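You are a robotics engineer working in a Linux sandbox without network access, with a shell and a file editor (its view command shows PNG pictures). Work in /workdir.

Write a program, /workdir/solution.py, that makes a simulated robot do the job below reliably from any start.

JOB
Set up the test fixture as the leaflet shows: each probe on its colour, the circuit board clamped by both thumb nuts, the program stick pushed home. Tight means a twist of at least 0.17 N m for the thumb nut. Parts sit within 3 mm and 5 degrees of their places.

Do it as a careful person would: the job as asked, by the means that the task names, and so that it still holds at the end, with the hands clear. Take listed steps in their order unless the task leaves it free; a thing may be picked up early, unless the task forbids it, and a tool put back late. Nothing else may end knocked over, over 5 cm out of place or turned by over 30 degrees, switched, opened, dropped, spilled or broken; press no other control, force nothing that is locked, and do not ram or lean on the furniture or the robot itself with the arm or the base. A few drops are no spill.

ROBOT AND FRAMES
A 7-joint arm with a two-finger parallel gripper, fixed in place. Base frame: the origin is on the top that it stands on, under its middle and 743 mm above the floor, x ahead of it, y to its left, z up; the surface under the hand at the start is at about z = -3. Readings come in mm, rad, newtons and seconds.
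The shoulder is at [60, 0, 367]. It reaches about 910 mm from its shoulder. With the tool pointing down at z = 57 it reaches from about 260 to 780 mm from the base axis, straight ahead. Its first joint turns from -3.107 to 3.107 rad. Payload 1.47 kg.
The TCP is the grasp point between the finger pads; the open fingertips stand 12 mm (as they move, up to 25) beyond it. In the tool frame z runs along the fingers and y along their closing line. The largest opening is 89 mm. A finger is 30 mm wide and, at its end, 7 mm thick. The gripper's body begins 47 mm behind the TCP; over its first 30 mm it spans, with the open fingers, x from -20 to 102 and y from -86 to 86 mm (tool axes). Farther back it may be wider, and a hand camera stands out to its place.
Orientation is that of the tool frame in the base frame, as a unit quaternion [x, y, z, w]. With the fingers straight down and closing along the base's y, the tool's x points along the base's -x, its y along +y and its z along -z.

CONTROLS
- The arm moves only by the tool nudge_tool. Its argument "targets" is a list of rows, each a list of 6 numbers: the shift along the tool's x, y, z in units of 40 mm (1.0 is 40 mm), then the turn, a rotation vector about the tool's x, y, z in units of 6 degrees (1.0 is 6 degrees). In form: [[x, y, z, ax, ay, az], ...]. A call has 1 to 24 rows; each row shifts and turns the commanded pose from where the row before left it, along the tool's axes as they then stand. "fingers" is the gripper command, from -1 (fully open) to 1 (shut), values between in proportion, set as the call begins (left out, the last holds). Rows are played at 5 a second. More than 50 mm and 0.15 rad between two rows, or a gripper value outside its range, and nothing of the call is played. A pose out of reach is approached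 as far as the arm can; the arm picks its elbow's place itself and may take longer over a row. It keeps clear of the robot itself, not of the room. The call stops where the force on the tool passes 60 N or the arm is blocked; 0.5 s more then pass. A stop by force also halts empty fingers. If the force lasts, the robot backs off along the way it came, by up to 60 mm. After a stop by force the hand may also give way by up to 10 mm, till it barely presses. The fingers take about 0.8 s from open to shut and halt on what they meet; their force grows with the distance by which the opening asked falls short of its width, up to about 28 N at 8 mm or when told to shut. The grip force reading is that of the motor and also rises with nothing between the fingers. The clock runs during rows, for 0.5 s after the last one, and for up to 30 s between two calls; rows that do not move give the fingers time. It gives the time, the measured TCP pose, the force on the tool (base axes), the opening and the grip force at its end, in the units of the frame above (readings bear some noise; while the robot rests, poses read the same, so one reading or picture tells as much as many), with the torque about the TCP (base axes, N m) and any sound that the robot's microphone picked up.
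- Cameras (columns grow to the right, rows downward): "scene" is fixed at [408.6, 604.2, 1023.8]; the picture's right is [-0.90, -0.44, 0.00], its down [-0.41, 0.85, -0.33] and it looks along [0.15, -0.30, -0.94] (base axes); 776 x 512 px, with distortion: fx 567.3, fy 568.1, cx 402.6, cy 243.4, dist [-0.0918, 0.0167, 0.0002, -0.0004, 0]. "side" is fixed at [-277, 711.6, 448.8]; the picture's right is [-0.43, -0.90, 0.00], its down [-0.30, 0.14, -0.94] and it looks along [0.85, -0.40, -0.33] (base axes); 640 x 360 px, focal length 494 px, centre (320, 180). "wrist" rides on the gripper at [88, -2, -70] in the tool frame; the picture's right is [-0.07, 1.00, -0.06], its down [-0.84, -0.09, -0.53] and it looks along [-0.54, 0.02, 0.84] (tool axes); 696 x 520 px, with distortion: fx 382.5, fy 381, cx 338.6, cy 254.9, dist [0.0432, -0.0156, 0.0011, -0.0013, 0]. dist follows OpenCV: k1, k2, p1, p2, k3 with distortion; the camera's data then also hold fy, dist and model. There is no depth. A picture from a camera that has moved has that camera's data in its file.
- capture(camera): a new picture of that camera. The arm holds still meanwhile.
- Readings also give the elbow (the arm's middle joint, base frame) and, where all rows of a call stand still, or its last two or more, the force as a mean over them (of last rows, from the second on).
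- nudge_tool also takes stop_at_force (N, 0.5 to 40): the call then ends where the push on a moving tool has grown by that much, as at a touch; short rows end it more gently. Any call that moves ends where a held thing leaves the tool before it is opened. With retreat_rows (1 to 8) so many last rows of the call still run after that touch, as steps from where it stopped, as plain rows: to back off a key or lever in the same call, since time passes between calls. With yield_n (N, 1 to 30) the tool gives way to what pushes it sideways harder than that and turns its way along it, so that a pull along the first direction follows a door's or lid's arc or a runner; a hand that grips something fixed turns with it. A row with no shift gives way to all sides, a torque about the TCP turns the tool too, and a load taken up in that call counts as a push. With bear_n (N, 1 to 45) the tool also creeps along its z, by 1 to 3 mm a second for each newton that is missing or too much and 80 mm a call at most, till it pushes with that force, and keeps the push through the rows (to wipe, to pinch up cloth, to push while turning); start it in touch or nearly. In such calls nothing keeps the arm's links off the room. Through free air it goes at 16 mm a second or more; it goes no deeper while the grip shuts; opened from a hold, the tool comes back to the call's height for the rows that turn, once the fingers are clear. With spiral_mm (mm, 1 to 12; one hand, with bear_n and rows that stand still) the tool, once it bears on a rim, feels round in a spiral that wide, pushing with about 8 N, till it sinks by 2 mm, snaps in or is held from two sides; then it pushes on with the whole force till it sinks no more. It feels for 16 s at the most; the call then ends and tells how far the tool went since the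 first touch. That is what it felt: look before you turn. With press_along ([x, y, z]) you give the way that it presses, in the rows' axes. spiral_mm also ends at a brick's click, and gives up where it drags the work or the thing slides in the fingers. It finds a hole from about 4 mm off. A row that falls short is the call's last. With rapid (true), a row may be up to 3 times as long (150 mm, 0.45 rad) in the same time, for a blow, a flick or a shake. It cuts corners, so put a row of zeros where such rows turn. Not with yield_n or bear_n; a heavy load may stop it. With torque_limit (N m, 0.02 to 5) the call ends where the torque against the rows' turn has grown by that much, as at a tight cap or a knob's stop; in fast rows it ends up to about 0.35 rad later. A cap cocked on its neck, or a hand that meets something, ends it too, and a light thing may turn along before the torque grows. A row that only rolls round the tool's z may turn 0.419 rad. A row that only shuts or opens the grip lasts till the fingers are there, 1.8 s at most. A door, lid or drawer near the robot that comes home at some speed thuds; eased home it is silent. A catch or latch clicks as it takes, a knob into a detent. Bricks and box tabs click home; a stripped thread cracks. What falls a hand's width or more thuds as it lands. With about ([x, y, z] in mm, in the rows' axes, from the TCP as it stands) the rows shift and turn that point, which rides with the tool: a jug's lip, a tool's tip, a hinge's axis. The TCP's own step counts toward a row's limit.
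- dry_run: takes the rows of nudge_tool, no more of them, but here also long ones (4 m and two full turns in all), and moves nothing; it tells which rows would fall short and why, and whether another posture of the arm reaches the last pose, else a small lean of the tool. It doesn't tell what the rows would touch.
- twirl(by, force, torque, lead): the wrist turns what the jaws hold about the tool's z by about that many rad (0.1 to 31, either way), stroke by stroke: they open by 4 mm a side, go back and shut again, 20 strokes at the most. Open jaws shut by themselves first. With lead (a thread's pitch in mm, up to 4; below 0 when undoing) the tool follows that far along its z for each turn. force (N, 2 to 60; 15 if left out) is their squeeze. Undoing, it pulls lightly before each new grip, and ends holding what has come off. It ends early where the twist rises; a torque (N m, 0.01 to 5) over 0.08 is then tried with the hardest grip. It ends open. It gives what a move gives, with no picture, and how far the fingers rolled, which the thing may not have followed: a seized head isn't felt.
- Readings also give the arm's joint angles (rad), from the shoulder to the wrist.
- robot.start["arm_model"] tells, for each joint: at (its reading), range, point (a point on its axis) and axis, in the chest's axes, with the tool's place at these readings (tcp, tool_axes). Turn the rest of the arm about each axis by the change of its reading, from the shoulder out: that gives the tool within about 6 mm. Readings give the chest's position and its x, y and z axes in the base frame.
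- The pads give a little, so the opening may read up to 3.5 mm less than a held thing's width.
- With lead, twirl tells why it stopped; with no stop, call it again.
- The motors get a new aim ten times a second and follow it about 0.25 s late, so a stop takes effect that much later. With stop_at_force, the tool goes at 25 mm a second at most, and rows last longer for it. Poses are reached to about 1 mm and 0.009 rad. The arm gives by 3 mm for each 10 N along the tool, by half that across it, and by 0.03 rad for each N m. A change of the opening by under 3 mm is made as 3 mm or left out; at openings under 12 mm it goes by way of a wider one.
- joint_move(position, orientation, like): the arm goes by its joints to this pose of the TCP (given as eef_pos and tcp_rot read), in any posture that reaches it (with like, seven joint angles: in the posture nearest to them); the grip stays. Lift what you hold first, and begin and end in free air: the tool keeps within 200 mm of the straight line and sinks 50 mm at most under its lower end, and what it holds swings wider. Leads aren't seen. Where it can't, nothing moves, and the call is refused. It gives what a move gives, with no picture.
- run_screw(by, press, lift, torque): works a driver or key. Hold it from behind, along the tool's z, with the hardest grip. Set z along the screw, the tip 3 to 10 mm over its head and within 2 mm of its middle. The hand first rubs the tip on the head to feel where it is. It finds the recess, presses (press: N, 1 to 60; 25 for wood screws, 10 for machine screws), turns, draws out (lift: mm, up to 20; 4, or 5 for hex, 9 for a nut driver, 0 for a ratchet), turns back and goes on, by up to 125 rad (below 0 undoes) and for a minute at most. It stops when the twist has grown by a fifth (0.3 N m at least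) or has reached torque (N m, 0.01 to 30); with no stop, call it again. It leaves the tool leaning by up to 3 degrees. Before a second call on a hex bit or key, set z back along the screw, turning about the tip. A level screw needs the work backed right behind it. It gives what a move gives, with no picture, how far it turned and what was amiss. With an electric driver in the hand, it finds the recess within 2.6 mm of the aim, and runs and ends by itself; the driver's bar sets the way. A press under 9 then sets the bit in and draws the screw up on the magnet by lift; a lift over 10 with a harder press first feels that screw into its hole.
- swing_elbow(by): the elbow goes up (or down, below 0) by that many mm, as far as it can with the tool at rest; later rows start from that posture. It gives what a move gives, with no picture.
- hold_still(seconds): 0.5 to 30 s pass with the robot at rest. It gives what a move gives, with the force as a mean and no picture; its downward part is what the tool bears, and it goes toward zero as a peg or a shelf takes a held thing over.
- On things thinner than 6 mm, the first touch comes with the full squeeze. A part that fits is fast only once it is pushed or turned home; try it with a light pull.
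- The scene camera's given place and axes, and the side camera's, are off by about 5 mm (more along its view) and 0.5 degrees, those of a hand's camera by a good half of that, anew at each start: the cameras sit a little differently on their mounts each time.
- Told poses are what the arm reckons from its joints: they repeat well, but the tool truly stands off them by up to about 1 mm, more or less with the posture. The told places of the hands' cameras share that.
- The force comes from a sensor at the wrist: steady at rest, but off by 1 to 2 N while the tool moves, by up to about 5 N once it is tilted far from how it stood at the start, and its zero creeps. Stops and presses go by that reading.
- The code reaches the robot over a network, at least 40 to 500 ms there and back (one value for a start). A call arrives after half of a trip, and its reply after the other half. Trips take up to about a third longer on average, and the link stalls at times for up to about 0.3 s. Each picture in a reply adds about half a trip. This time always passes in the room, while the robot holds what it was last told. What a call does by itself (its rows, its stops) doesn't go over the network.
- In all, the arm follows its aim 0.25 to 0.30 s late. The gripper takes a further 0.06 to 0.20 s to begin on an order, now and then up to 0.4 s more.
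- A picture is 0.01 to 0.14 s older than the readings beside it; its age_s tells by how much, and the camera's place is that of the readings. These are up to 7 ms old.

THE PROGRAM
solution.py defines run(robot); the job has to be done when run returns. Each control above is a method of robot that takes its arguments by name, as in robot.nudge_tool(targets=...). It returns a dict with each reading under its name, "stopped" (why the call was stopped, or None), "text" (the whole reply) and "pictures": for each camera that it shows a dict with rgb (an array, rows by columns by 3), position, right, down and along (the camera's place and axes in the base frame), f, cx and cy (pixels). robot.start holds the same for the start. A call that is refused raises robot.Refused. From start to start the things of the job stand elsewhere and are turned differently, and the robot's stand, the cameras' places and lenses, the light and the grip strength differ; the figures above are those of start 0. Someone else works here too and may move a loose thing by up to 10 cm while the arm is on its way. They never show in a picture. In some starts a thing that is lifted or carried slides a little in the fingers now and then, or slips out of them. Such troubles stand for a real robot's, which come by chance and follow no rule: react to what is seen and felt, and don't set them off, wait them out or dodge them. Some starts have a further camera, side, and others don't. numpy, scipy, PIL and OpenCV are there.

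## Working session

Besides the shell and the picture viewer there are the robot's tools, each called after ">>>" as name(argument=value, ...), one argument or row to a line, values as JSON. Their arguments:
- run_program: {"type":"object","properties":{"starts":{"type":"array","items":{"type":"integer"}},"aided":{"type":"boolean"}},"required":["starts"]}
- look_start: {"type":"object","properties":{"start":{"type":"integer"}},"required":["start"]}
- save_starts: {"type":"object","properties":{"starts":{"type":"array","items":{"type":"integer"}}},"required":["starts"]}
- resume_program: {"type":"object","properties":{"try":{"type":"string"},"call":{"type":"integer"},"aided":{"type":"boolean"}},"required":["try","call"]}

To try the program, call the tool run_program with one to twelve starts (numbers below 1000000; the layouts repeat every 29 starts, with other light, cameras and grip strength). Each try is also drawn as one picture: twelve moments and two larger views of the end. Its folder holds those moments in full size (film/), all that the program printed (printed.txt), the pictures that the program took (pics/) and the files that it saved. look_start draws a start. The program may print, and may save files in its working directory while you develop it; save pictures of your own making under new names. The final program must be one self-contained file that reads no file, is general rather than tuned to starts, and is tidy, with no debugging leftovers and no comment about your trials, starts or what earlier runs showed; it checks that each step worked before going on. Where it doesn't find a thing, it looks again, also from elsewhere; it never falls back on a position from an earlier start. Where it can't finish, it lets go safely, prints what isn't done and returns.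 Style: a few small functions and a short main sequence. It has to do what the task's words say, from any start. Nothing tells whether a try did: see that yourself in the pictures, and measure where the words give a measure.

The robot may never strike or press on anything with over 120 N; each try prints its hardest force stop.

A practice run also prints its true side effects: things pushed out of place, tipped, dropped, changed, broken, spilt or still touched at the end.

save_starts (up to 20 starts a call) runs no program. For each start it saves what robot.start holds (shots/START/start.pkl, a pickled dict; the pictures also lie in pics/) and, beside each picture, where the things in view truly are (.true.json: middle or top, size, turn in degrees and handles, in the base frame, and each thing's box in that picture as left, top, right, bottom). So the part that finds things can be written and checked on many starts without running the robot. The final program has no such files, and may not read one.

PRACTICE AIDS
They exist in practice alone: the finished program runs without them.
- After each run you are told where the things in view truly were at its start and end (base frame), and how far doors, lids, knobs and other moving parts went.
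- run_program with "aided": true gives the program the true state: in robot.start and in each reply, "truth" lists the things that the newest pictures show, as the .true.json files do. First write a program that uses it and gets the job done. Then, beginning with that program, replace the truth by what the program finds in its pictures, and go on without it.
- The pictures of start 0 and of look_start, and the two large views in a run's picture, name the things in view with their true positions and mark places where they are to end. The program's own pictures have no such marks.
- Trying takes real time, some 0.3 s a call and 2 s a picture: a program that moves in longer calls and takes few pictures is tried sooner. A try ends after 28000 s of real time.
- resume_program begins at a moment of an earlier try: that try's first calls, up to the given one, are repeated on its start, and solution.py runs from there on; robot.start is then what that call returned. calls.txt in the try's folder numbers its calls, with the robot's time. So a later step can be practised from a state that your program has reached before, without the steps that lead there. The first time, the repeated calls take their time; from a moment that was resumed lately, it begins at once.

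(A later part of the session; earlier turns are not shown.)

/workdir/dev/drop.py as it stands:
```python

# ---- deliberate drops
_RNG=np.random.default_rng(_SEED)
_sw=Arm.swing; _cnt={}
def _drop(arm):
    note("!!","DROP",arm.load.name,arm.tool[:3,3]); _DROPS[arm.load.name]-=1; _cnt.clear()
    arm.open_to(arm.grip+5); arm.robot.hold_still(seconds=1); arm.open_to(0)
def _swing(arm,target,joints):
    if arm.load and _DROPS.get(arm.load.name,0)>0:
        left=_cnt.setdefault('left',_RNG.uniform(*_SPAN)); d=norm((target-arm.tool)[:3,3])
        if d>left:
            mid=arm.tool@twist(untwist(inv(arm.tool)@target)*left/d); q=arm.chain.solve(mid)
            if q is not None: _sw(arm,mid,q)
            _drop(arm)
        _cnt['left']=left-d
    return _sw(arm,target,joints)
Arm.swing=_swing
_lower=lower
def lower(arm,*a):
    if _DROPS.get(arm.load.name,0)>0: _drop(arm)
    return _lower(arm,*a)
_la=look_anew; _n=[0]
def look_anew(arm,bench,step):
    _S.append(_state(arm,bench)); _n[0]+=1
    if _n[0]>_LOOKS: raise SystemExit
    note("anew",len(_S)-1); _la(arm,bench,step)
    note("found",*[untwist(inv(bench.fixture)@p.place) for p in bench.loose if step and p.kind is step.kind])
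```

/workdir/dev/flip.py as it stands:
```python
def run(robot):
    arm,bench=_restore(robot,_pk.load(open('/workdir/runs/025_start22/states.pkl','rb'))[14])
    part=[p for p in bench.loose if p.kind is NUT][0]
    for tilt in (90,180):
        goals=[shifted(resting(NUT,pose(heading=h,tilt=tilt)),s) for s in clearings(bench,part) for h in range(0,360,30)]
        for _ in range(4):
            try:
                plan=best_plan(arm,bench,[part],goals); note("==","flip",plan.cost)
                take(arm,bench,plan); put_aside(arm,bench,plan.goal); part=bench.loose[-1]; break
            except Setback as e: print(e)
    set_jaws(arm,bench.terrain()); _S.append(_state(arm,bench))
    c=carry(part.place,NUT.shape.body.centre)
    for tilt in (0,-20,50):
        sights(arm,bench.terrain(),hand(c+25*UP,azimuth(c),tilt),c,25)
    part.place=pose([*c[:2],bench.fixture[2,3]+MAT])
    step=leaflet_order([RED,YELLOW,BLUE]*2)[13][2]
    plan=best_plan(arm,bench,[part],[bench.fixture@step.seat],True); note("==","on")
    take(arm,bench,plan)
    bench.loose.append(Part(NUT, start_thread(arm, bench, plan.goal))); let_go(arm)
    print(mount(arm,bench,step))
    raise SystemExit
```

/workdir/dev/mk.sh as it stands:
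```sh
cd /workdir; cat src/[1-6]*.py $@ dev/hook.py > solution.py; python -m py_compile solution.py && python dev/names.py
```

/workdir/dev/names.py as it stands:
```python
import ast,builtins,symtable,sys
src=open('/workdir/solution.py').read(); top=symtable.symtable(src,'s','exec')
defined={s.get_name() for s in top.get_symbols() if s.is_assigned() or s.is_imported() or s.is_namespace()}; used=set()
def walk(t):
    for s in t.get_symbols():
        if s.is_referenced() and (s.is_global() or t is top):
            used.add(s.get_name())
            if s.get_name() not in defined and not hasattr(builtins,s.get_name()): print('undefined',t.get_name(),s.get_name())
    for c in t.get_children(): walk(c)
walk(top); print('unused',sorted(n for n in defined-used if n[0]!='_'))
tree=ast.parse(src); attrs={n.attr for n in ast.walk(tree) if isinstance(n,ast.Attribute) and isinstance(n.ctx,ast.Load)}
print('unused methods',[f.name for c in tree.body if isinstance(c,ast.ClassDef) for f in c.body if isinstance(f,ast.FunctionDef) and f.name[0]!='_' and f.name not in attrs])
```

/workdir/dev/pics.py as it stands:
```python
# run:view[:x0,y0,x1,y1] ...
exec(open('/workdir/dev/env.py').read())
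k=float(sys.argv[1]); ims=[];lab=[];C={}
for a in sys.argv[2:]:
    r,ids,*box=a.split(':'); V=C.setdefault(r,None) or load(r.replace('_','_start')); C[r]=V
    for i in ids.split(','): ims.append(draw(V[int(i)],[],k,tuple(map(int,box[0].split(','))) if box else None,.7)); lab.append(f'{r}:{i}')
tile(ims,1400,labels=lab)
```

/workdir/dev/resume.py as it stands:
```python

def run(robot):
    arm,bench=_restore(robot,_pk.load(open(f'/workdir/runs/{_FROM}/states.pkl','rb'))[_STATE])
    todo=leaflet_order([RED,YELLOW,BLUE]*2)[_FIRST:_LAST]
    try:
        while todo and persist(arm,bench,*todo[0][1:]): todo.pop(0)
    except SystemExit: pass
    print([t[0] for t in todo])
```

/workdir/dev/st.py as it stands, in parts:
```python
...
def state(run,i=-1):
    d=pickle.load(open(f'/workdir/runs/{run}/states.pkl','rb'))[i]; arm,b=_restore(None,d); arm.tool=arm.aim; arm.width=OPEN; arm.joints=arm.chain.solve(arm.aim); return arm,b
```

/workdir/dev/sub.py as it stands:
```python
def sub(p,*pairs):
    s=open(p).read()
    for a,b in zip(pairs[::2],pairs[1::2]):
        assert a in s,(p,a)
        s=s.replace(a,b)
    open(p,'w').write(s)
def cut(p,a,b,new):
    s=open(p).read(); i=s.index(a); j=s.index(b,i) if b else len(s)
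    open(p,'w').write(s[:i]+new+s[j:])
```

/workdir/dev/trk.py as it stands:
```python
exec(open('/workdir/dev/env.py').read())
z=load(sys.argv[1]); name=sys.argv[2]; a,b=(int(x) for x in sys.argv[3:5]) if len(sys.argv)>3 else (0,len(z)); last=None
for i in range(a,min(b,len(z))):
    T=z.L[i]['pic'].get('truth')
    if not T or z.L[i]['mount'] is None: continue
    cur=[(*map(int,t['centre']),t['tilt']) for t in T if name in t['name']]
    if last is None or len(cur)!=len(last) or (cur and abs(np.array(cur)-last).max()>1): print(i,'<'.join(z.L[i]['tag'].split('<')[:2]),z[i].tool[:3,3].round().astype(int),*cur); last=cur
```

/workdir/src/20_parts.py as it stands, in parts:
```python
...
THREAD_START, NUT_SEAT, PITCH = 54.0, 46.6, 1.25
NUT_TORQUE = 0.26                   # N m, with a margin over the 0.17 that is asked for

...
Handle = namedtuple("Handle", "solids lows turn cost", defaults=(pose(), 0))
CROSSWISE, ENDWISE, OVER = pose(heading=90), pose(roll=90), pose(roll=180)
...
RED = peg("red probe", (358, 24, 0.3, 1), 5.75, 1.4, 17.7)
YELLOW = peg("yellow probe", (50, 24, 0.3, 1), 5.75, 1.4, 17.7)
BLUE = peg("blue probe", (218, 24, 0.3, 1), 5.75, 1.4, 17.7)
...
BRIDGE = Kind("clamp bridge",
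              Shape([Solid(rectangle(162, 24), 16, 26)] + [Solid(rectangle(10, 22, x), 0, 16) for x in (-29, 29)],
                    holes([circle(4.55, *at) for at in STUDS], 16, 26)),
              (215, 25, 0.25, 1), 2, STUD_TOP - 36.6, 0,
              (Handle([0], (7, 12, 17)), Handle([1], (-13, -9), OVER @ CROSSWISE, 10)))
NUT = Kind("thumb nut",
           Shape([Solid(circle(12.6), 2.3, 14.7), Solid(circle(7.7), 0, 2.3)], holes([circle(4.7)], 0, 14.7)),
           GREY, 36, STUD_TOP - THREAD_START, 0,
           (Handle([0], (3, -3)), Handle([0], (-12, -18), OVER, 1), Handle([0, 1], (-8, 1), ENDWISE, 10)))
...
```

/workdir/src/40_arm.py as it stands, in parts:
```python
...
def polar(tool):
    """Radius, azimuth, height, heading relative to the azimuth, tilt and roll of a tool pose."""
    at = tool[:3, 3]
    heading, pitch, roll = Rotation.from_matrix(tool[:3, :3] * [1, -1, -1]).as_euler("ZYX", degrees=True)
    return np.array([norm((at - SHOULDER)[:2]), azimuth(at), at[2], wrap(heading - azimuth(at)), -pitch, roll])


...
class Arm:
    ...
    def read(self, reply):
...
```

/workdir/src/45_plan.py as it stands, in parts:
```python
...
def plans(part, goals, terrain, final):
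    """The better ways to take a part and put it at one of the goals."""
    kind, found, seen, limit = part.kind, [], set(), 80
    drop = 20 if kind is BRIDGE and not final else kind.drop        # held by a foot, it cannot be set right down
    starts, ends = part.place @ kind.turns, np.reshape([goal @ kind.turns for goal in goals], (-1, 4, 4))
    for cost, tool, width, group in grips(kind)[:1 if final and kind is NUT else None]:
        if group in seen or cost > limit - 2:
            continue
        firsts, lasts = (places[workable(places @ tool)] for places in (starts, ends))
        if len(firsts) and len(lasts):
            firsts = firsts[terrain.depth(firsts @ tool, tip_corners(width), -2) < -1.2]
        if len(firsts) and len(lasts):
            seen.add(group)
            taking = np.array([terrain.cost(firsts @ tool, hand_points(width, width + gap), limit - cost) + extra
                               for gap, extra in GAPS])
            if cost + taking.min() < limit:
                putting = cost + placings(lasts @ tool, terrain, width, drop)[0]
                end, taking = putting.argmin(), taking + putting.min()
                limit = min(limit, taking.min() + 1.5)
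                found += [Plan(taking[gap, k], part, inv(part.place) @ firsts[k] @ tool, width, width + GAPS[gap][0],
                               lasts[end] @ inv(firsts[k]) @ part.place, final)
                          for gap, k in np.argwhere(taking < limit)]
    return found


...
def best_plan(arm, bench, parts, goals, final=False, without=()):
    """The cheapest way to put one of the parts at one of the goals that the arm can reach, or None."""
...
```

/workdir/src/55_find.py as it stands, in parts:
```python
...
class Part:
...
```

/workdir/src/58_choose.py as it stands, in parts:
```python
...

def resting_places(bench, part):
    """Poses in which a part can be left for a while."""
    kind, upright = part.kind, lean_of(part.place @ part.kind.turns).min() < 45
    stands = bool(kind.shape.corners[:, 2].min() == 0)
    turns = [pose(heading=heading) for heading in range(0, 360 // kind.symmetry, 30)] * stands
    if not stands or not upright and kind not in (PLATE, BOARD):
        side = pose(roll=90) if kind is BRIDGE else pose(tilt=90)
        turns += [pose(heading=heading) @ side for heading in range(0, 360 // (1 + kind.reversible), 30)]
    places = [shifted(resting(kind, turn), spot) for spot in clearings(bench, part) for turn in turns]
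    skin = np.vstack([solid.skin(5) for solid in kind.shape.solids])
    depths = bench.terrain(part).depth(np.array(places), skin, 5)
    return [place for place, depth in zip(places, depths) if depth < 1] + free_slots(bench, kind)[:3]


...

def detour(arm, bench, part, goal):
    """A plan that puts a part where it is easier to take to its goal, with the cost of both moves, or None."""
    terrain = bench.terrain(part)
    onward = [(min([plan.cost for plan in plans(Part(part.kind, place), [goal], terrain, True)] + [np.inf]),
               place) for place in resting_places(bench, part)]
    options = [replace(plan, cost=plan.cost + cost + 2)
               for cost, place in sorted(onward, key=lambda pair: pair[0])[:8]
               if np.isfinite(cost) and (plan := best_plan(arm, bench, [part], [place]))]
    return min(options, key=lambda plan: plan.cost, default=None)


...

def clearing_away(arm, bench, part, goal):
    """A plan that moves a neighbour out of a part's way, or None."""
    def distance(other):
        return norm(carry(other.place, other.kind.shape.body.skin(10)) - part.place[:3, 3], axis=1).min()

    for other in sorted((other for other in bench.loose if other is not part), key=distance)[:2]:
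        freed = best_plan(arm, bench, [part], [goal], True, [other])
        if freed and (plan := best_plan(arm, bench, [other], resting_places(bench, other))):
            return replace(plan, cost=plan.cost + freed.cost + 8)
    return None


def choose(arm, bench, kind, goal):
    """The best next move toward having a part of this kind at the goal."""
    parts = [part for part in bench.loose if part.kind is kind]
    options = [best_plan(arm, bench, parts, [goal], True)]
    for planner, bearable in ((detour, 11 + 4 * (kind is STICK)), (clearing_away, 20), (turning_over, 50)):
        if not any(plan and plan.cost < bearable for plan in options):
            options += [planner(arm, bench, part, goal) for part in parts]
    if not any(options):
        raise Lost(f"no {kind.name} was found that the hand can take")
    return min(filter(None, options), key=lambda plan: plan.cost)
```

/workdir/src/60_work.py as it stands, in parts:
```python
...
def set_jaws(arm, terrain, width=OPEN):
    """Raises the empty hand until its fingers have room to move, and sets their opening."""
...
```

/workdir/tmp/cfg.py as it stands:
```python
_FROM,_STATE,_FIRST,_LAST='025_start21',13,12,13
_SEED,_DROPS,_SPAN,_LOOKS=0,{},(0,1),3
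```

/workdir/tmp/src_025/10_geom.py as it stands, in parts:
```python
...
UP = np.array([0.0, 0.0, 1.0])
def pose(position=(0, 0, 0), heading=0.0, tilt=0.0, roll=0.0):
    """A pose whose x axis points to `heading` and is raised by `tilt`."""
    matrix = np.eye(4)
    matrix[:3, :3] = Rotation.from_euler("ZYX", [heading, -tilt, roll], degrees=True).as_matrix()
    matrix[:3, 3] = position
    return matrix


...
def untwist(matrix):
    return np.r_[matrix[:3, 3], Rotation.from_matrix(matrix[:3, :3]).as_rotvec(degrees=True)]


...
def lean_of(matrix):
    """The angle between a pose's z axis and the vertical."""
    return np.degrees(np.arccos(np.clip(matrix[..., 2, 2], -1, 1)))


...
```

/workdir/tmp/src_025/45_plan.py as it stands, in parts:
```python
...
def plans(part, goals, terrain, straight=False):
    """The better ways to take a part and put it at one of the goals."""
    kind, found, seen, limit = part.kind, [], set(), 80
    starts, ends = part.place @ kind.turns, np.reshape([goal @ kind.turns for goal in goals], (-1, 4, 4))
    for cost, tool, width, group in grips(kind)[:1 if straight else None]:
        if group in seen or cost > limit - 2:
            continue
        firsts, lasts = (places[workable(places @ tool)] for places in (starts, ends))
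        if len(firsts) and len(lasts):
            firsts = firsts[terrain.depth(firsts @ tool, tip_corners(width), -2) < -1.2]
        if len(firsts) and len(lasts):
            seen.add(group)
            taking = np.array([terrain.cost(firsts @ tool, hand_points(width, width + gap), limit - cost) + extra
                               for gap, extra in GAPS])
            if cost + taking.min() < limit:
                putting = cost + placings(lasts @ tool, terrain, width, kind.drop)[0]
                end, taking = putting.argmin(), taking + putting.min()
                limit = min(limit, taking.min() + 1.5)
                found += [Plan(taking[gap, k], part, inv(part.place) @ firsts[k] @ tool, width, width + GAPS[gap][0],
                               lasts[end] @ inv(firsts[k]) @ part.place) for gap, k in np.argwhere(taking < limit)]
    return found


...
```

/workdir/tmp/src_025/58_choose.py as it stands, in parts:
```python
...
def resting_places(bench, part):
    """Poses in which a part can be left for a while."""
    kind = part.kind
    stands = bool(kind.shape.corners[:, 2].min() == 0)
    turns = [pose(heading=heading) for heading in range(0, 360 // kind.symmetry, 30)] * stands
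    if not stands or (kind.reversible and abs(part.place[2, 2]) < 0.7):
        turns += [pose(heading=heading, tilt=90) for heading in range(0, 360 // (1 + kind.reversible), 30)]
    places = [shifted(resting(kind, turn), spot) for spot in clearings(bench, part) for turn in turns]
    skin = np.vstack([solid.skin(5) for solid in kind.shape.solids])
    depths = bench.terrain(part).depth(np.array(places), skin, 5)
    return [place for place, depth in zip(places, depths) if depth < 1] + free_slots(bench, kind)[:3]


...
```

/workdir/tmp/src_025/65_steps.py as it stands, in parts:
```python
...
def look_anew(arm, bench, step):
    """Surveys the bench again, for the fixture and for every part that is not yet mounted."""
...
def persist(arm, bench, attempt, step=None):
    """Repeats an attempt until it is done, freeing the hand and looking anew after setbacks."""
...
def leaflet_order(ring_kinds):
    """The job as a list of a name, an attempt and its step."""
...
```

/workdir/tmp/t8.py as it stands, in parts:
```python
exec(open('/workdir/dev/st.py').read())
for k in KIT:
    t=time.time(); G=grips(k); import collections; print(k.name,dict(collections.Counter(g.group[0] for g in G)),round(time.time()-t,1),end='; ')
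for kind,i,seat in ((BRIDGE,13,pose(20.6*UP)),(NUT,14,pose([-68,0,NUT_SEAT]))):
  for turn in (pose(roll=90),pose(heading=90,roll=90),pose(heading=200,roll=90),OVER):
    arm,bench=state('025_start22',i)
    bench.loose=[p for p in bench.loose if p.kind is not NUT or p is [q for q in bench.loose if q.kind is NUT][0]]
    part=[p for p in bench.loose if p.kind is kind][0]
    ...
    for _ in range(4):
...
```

>>> resume_program(
  try="025_start21",
  call=606,
  aided=true,
)

```text
start 21: the program ran to its end; ended at 1044 s after 217 calls; force stops 0; side effects: none; picture: runs/034_start21/film.png
truly, at the start (base frame, mm): red probe middle [617.0, -442.0, 21.0], turned 150.0 degrees; yellow probe middle [685.0, -437.0, 21.0], turned 167.0 degrees; blue probe middle [652.0, -405.0, 21.0], turned -134.0 degrees; blue probe middle [584.0, -410.0, 21.0], turned 153.0 degrees; red probe middle [718.0, -469.0, 21.0], turned 77.0 degrees; yellow probe middle [683.0, -505.0, 21.0], turned -178.0 degrees; locating pin middle [618.0, -374.0, 25.0], turned 136.0 degrees; locating pin middle [650.0, -473.0, 25.0], turned 0.0 degrees; spacer sleeve middle [495.0, -189.0, 0.0], turned 146.0 degrees; spacer sleeve middle [371.0, -167.0, 11.0], turned 162.0 degrees; carrier plate middle [537.0, -554.0, 18.0], turned 162.0 degrees; circuit board middle [194.0, -237.0, 22.0], turned -114.0 degrees; clamp bridge middle [194.0, -327.0, 17.0], turned 136.0 degrees; thumb nut middle [459.0, -253.0, 11.0], turned -51.0 degrees; thumb nut middle [418.0, -190.0, 11.0], turned 104.0 degrees; program stick middle [433.0, -142.0, 10.0], turned 14.0 degrees
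truly, at the end (base frame, mm): red probe middle [389.0, -414.0, 31.0], turned 140.0 degrees; yellow probe middle [368.0, -395.0, 31.0], turned 14.0 degrees; blue probe middle [410.0, -393.0, 31.0], turned -147.0 degrees; blue probe middle [348.0, -375.0, 31.0], turned 133.0 degrees; red probe middle [390.0, -373.0, 31.0], turned 75.0 degrees; yellow probe middle [369.0, -353.0, 31.0], turned 34.0 degrees; locating pin middle [427.0, -404.0, 35.0], turned -165.0 degrees; locating pin middle [340.0, -359.0, 35.0], turned -169.0 degrees; spacer sleeve middle [330.0, -337.0, 35.0], turned 89.0 degrees; spacer sleeve middle [428.0, -431.0, 35.0], turned 127.0 degrees; carrier plate middle [379.0, -384.0, 44.0], turned 136.0 degrees; circuit board middle [380.0, -385.0, 53.0], turned 136.0 degrees; clamp bridge middle [479.0, -304.0, 16.0], turned -30.0 degrees; thumb nut middle [459.0, -253.0, 11.0], turned -51.0 degrees; thumb nut middle [418.0, -190.0, 11.0], turned 104.0 degrees; program stick middle [433.0, -142.0, 10.0], turned 14.0 degrees
Setback: the clamp bridge is not where it was seen
Setback: no clamp bridge was found that the hand can take
Setback: no clamp bridge was found that the hand can take
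Setback: no clamp bridge was found that the hand can take
['fit a clamp bridge']
real 355 cpu 96 MB 417
```

```bash
cd /workdir && cut -c1-420 runs/034_start21/log.txt
```

```text
[0] == clamp bridge 0.08 True 732.80 | seen (-0.5 -1.1 -1.4 0 0 -4.7) 0.00 0.00 | seen (1.1 7.4 1.8 -15.3 4.8 0.7) 0.08 0.07
[2] !! the clamp bridge is not where it was seen | anew 1 | refused joint_move it found no way there; nothing moved (197.3 -8.6 208.6 1.9 -4.8 -0.1) | swung refused: it found no way there; nothing moved (-0.1 -0.8 0 3 0 1 0) (-1 -0.9 0 3.1 0 1 0) | refused joint_move it found no way there; nothing moved (189.6 -54.9 209.2 2.2 -5.3 0.1) | swung refused: it found no way there; nothing moved (-0.4 -1 -0.7 3 -0.6 1.2 0.4
[18] == clamp bridge 48.58 False 813.00 | seen (0 -0.2 0 0 0 -0.1) 0.60 0.61 | deeper (-0.5 0.9 0.9) | grip 10.10 (-0.2 -0.1 -0.1) | weight -1.34 | hold (-0.2 0 -0.2) (-0.6 0.1 0) 0.56 (-0.5 0.1 0) (-1.1 0.1 0) 0.57
[21] !! no clamp bridge was found that the hand can take | anew 2 | refused joint_move it found no way there; nothing moved (209.5 -21.8 209.4 1.7 -4.8 0) | swung refused: it found no way there; nothing moved (-0.4 -0.7 0 3 0 1 0) (-1.1 -0.8 0 3 0 1 0) | refused joint_move it found no way there; nothing moved (197.3 -8.5 209.1 1.9 -4.9 0.1) | swung refused: it found no way there; nothing moved (-0.1 -0.8 0 3 0 1 0) (
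[37] !! no clamp bridge was found that the hand can take | anew 3 | refused joint_move it found no way there; nothing moved (396.1 -33.4 202.3 0.7 19.9 0) | swung refused: it found no way there; nothing moved (-0.6 -0.2 0 2.8 0 0.2 0) (-0.5 -0.7 0 3.1 0 0.6 0) | refused joint_move it found no way there; nothing moved (209.4 -22 208.9 1.6 -4.9 0.2) | swung refused: it found no way there; nothing moved (-0.4 -0.7 0 3 0
[53] !! no clamp bridge was found that the hand can take
```

```bash
cd /workdir && python dev/trk.py 034_start21 bridge; grep -o "found (.*" runs/034_start21/log.txt; python dev/pics.py 0.62 034_21:19,20,33
```

```text
0 look_from<sights [ 160 -302  164] (166, -357, 5, 180)
20 put_aside<fetch [ 519 -293   41] (478, -304, 28, 89)
21 look_from<overlook [ 377 -432  203] (479, -304, 16, 90)
found (172.6 127.6 -10.7 -178.5 -0.3 0.1)
found (-14.1 -139.2 -12.2 14.3 -120.1 -120.1)
found (-13.9 -139.1 -12.2 14.4 -120 -120)
```

View /workdir/tmp/a.png

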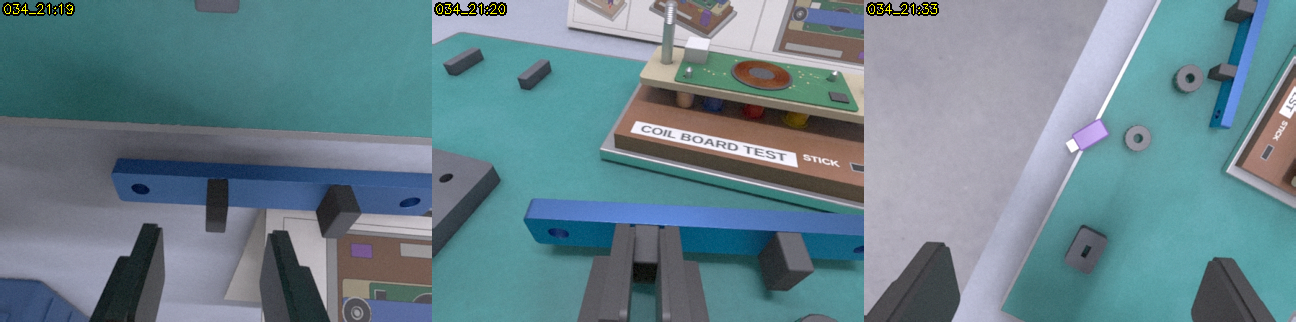

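```bash
cd /workdir && python - <<'E'
exec(open('dev/sub.py').read())
cut('src/58_choose.py','def detour(','def clearing_away(','''def detour(arm, bench, part, goals, final=True):
    """A plan that puts a part where it is easier to take to a goal, with the cost of both moves, or None."""
    terrain = bench.terrain(part)
    onward = [(min([plan.cost for plan in plans(Part(part.kind, place), goals, terrain, final)] + [np.inf]), place)
              for place in resting_places(bench, part) if final or lean_of(place) > 45]
    options = [replace(plan, cost=plan.cost + cost + 2)
               for cost, place in sorted(onward, key=lambda pair: pair[0])[:8]
               if np.isfinite(cost) and (plan := best_plan(arm, bench, [part], [place]))]
    return min(options, key=lambda plan: plan.cost, default=None)


def righting(arm, bench, part, _):
    """A plan that stands a fallen part up, or lays it so that this can be done next, or None."""
    places = [place for place in resting_places(bench, part) if lean_of(place) < 45]
    if is_upright(part) or not places:
        return None
    plan = best_plan(arm, bench, [part], places) or detour(arm, bench, part, places, False)
    return plan and replace(plan, cost=plan.cost + 15)


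''')
sub('src/58_choose.py','(turning_over, 50)','(righting, 50)','def clearing_away(arm, bench, part, goal):','def clearing_away(arm, bench, part, goals):','[goal], True, [other])','goals, True, [other])',
'planner(arm, bench, part, goal)','planner(arm, bench, part, [goal])',
'''def resting_places(bench, part):''','''def is_upright(part):
    return lean_of(part.place @ part.kind.turns).min() < 45


def resting_places(bench, part):''','''    kind, upright = part.kind, lean_of(part.place @ part.kind.turns).min() < 45
''','''    kind = part.kind
''','not upright and','not is_upright(part) and')
E
python tmp/t8.py | tail -n +2 | tr '\n' '|' | cut -c1-1500; cat > tmp/t12.py <<'E'
exec(open('/workdir/dev/st.py').read())
arm,bench=state('034_start21',3); kind=BRIDGE; seat=pose(20.6*UP)
for _ in range(4):
        t=time.time()
        try: p=choose(arm,bench,kind,bench.fixture@seat)
        except Lost as e: print(e); break
        print(p.part.kind.name,round(p.cost,1),p.final,p.width,polar(p.part.place@p.grip)[2:5].round(),polar(p.goal@p.grip)[2:5].round(),lean_of(p.goal).round(),round(time.time()-t))
        p.part.place=p.goal
        if p.final: break
E
echo; python tmp/t12.py
```

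```text
 clamp bridge|41.1 False 10.0 [  53. -134.  -25.] [  18. -135.   65.] 0.0 6|0.2 True 24.0 [ 44. -45.  -0.] [ 89. -19.  -0.] 0.0 0|| clamp bridge|40.0 False 10.0 [ 53. -50. -25.] [  18. -135.   65.] 0.0 6|0.2 True 24.0 [ 44. -45.  -0.] [ 89. -19.  -0.] 0.0 0|| clamp bridge|40.2 False 10.0 [ 53.  65. -25.] [  18. -135.   65.] 0.0 6|0.2 True 24.0 [ 44. -45.  -0.] [ 89. -19.  -0.] 0.0 0|| clamp bridge|73.0 False 10.0 [  50. -134.   60.] [ 43. -45. -30.] 90.0 13|40.4 False 10.0 [ 53. 139. -25.] [  18. -135.   65.] 0.0 7|0.2 True 24.0 [ 44. -45.  -0.] [ 89. -19.  -0.] 0.0 0|| thumb nut|10.1 False 25.2 [  42. -134.  -20.] [  38. -127.   70.] 0.0 2|0.3 True 25.2 [40.  5. -0.] [111.  34.  -0.] 0.0 0|| thumb nut|9.7 False 25.2 [ 42. -44. -20.] [  38. -127.   70.] 0.0 2|0.3 True 25.2 [40.  5. -0.] [111.  34.  -0.] 0.0 0|| thumb nut|9.8 False 25.2 [ 42.  62. -20.] [  38. -127.   70.] 0.0 2|0.3 True 25.2 [40.  5. -0.] [111.  34.  -0.] 0.0 0|| thumb nut|33.5 False 25.2 [  37. -127.   70.] [ 41. 144. -20.] 90.0 58|9.6 False 25.2 [ 42. -34. -20.] [  38. -127.   70.] 0.0 2|0.3 True 25.2 [40.  5. -0.] [111.  34.  -0.] 0.0 0|

clamp bridge 70.2 False 10.0 [ 31. -86.  -0.] [31.  1.  0.] 90.0 14
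clamp bridge 40.9 False 10.0 [ 45.   1. -25.] [ 10. -86.  65.] 0.0 7
clamp bridge 0.0 True 24.0 [36.  7. -0.] [81.  7. -0.] 0.0 0
```

```bash
cd /workdir && sh dev/mk.sh tmp/cfg.py dev/resume.py dev/drop.py
```

```text
unused []
unused methods []
```

>>> resume_program(
  try="025_start21",
  call=606,
  aided=true,
)

```text
start 21: the program ran to its end; ended at 1361 s after 414 calls; force stops 0; side effects: the hand isn't clear of clamp bridge; picture: runs/035_start21/film.png
truly, at the start (base frame, mm): red probe middle [617.0, -442.0, 21.0], turned 150.0 degrees; yellow probe middle [685.0, -437.0, 21.0], turned 167.0 degrees; blue probe middle [652.0, -405.0, 21.0], turned -134.0 degrees; blue probe middle [584.0, -410.0, 21.0], turned 153.0 degrees; red probe middle [718.0, -469.0, 21.0], turned 77.0 degrees; yellow probe middle [683.0, -505.0, 21.0], turned -178.0 degrees; locating pin middle [618.0, -374.0, 25.0], turned 136.0 degrees; locating pin middle [650.0, -473.0, 25.0], turned 0.0 degrees; spacer sleeve middle [495.0, -189.0, 0.0], turned 146.0 degrees; spacer sleeve middle [371.0, -167.0, 11.0], turned 162.0 degrees; carrier plate middle [537.0, -554.0, 18.0], turned 162.0 degrees; circuit board middle [194.0, -237.0, 22.0], turned -114.0 degrees; clamp bridge middle [194.0, -327.0, 17.0], turned 136.0 degrees; thumb nut middle [459.0, -253.0, 11.0], turned -51.0 degrees; thumb nut middle [418.0, -190.0, 11.0], turned 104.0 degrees; program stick middle [433.0, -142.0, 10.0], turned 14.0 degrees
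truly, at the end (base frame, mm): blue probe middle [410.0, -393.0, 31.0], turned -147.0 degrees; red probe middle [390.0, -373.0, 31.0], turned 75.0 degrees; spacer sleeve middle [330.0, -337.0, 35.0], turned 89.0 degrees; carrier plate middle [379.0, -384.0, 44.0], turned 136.0 degrees; circuit board middle [380.0, -385.0, 53.0], turned 136.0 degrees; clamp bridge middle [470.0, -316.0, 16.0], turned -39.0 degrees; thumb nut middle [459.0, -253.0, 11.0], turned -51.0 degrees; thumb nut middle [418.0, -190.0, 11.0], turned 104.0 degrees; program stick middle [433.0, -142.0, 10.0], turned 14.0 degrees; test fixture pallet middle [422.0, -338.0, 5.0], turned 136.0 degrees; fixture base middle [388.0, -375.0, 45.0], turned 136.0 degrees; test fixture leaflet middle [228.0, -585.0, 124.0], turned 133.0 degrees
Setback: the clamp bridge is not where it was seen
Setback: there is no clear way for the arm
Setback: the clamp bridge is not where it was seen
Setback: the clamp bridge is not where it was seen
Setback: the clamp bridge is not where it was seen
['fit a clamp bridge']
real 807 cpu 212 MB 457
```

```bash
cd /workdir && python dev/lg.py '035_*'; python dev/trk.py 035_start21 bridge; python - <<'E'
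exec(open('dev/sub.py').read())
cut('dev/flip.py','    set_jaws(arm,bench.terrain()); _S',None,'''    todo=leaflet_order([RED,YELLOW,BLUE]*2)[13:15]
    bench.loose.remove(part)
    look_anew(arm,bench,todo[0][2])
    print([untwist(inv(bench.fixture)@p.place) for p in bench.loose if p.kind is NUT])
    while todo and persist(arm,bench,*todo[0][1:]): todo.pop(0)
    print(todo)
''')
E
sh dev/mk.sh dev/flip.py
```

```text
## 035_start21
[0] == clamp bridge 0.08 True 732.80 | seen (-4.3 -4.2 1.3 0 0 -7.8) 0.00 0.00 | seen (13.7 7 1 -17.3 -3.9 -0.6) 0.04 0.03
[2] !! the clamp bridge is not where it was seen | anew 1 | found (172.6 127.5 -10.6 -178.8 -0.3 0.2)
[18] == clamp bridge 76.45 False 811.50
[19] !! there is no clear way for the arm
[25] == clamp bridge 0.03 True 971.10 | seen (-1.5 2.1 -0.7 0 0 6.8) 0.00 0.00 | seen (0.9 -12.1 -3.5 -5.9 2.2 -2.6) 0.04 0.05
[27] !! the clamp bridge is not where it was seen | anew 2 | found (-22.8 -114.1 -12.4 12 -121.7 -121)
[75] !! the clamp bridge is not where it was seen
0 look_from<sights [ 160 -302  164] (166, -357, 5, 180)
21 put_aside<fetch [ 407 -223   49] (366, -212, 36, 89)
22 look_from<sights [ 340 -221  161] (367, -212, 16, 90)
24 put_aside<fetch [ 513 -304   40] (475, -311, 47, 0)
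25 look_from<sights [ 434 -295  164] (467, -328, 16, 90)
45 put_aside<fetch [ 352 -178   42] (352, -212, 28, 90)
46 look_from<sights [ 373 -231  160] (353, -213, 16, 90)
48 put_aside<fetch [ 513 -304   41] (475, -311, 49, 0)
49 look_from<sights [ 434 -295  164] (468, -324, 16, 90)
69 put_aside<fetch [ 352 -178   42] (352, -212, 27, 90)
70 look_from<sights [ 373 -231  161] (353, -213, 16, 90)
72 put_aside<fetch [ 513 -305   40] (475, -311, 47, 0)
73 look_from<sights [ 434 -295  164] (470, -316, 16, 90)
unused []
unused methods []
```

>>> resume_program(
  try="025_start22",
  call=671,
  aided=true,
)

```text
start 22: the program ran to its end; ended at 1565 s after 353 calls; force stops 0; side effects: none; picture: runs/036_start22/film.png
truly, at the start (base frame, mm): red probe middle [688.0, 324.0, 29.0], turned 163.0 degrees; yellow probe middle [734.0, 325.0, 29.0], turned -74.0 degrees; blue probe middle [782.0, 254.0, 29.0], turned 35.0 degrees; blue probe middle [734.0, 275.0, 29.0], turned -40.0 degrees; red probe middle [642.0, 273.0, 29.0], turned -145.0 degrees; yellow probe middle [642.0, 323.0, 29.0], turned -74.0 degrees; locating pin middle [693.0, 250.0, 31.0], turned 54.0 degrees; locating pin middle [780.0, 325.0, 33.0], turned -172.0 degrees; spacer sleeve middle [434.0, 40.0, 8.0], turned -16.0 degrees; spacer sleeve middle [305.0, 193.0, 19.0], turned 111.0 degrees; carrier plate middle [714.0, 136.0, 26.0], turned -158.0 degrees; circuit board middle [261.0, 114.0, 30.0], turned 168.0 degrees; clamp bridge middle [354.0, 264.0, 25.0], turned -93.0 degrees; thumb nut middle [423.0, 332.0, 19.0], turned 167.0 degrees; thumb nut middle [276.0, 334.0, 19.0], turned 22.0 degrees; program stick middle [241.0, 302.0, 36.0], turned -174.0 degrees
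truly, at the end (base frame, mm): locating pin middle [524.0, 167.0, 43.0], turned 14.0 degrees; spacer sleeve middle [409.0, 146.0, 43.0], turned 25.0 degrees; carrier plate middle [476.0, 147.0, 52.0], turned -179.0 degrees; circuit board middle [477.0, 147.0, 61.0], turned -179.0 degrees; clamp bridge middle [477.0, 148.0, 69.0], turned -179.0 degrees; thumb nut middle [409.0, 146.0, 90.0], turned -21.0 degrees; thumb nut middle [545.0, 148.0, 90.0], turned 149.0 degrees; program stick middle [241.0, 302.0, 36.0], turned -174.0 degrees; fixture base middle [477.0, 160.0, 53.0], turned -179.0 degrees; test fixture pallet middle [477.0, 211.0, 13.0], turned -179.0 degrees; test fixture leaflet middle [417.0, -108.0, 132.0], turned -175.0 degrees
the thumb nut lies otherwise than planned for
[array([ 198.31, -189.28,  -24.12,    0.  ,    0.  ,    1.13]), array([ 126.49, -138.87,   -9.96, -179.36,   -0.18,   -1.07])]
[]
real 1364 cpu 136 MB 471
```

```bash
cd /workdir && python dev/lg.py '036_*'; python dev/trk.py 036_start22 "thumb nut" | cut -c1-120
```

```text
## 036_start22
[3] == flip 13.43 | seen (4 0.9 0.1 0.5 -1.4 0) 0.50 0.52
[24] == thumb nut 0.22 True 1028.80 | press (0 -0.1 0.6) (-2.4 -1.6 9.4) | tw19.02 | tw14.56
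[38] == thumb nut 0.21 True 1357.40 | hold 0.55>0.66[0.0 -0.2 -1.0 0.0 -0.6 0.1]
0 look_from<sights [347 369  49] (423, 332, 19, 0) (276, 334, 19, 0)
2 put_aside<run [493 299  53] (478, 291, 36, 90) (276, 334, 19, 0)
3 look_from<sights [493 284 104] (480, 287, 24, 90) (276, 334, 19, 0)
7 put_aside<run [349 300  50] (349, 284, 32, 180) (276, 334, 19, 0)
8 look_from<overlook [473 158 194] (349, 284, 19, 180) (276, 334, 19, 0)
26 look_from<sights [462 154 143] (349, 284, 19, 180) (462, 153, 122, 0)
27 sights<bring [546 149 142] (349, 284, 19, 180) (546, 149, 122, 1)
28 turn_nut<run_down [546 148 143] (349, 284, 19, 180) (545, 148, 97, 0)
29 turn_nut<run_down [546 148 139] (349, 284, 19, 180) (546, 148, 93, 0)
30 look_from<sights [508 150 154] (349, 284, 19, 180) (546, 148, 90, 0)
34 put_aside<fetch [459 291  52] (477, 291, 36, 90) (546, 148, 90, 0)
35 look_from<sights [469 304 104] (477, 291, 24, 90) (546, 148, 90, 0)
37 put_aside<fetch [338 299  50] (341, 283, 31, 1) (546, 148, 90, 0)
38 look_from<sights [308 263  92] (341, 283, 19, 0) (546, 148, 90, 0)
40 look_from<sights [463 151 141] (463, 151, 122, 0) (546, 148, 90, 0)
41 sights<bring [410 146 142] (410, 147, 123, 0) (546, 148, 90, 0)
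42 turn_nut<run_down [409 147 142] (409, 146, 97, 0) (545, 148, 90, 0)
43 turn_nut<run_down [409 147 138] (409, 146, 93, 0) (545, 148, 90, 0)
44 look_from<sights [371 145 154] (409, 146, 90, 0) (545, 148, 90, 0)
```

```bash
cd /workdir && python - <<'E'
exec(open('dev/sub.py').read())
sub('src/45_plan.py','''    drop = 20 if kind is BRIDGE and not final else kind.drop        # held by a foot, it cannot be set right down
''','','terrain, width, drop)[0]','terrain, width, kind.drop)[0]')
sub('src/58_choose.py','''        side = pose(roll=90) if kind is BRIDGE else pose(tilt=90)
        turns += [pose(heading=heading) @ side for heading in range(0, 360 // (1 + kind.reversible), 30)]
''','''        sides = [pose(roll=90), pose(roll=ROCKING)] if kind is BRIDGE else [pose(tilt=90)]
        turns += [pose(heading=turn) @ side for side in sides for turn in range(0, 360 // (1 + kind.reversible), 30)]
''')
sub('src/20_parts.py','NUT_TORQUE = ','ROCKING = 21                        # a lean from which the bridge still rocks back onto its feet\nNUT_TORQUE = ','Handle([1], (-13, -9), OVER','Handle([1], (-13, -11, -9, -7), OVER','STUD_TOP - 36.6, 0,','STUD_TOP - 36.6, 2,')
E
python tmp/t12.py; sed -i 's/,(NUT,14,pose(\[-68,0,NUT_SEAT\]))/,/' tmp/t8.py;  python tmp/t8.py | tail -n +2 | tr '\n' '|' | cut -c1-1500
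```

```text
no clamp bridge was found that the hand can take
 clamp bridge|no clamp bridge was found that the hand can take|| clamp bridge|no clamp bridge was found that the hand can take|| clamp bridge|no clamp bridge was found that the hand can take|| clamp bridge|no clamp bridge was found that the hand can take|
```

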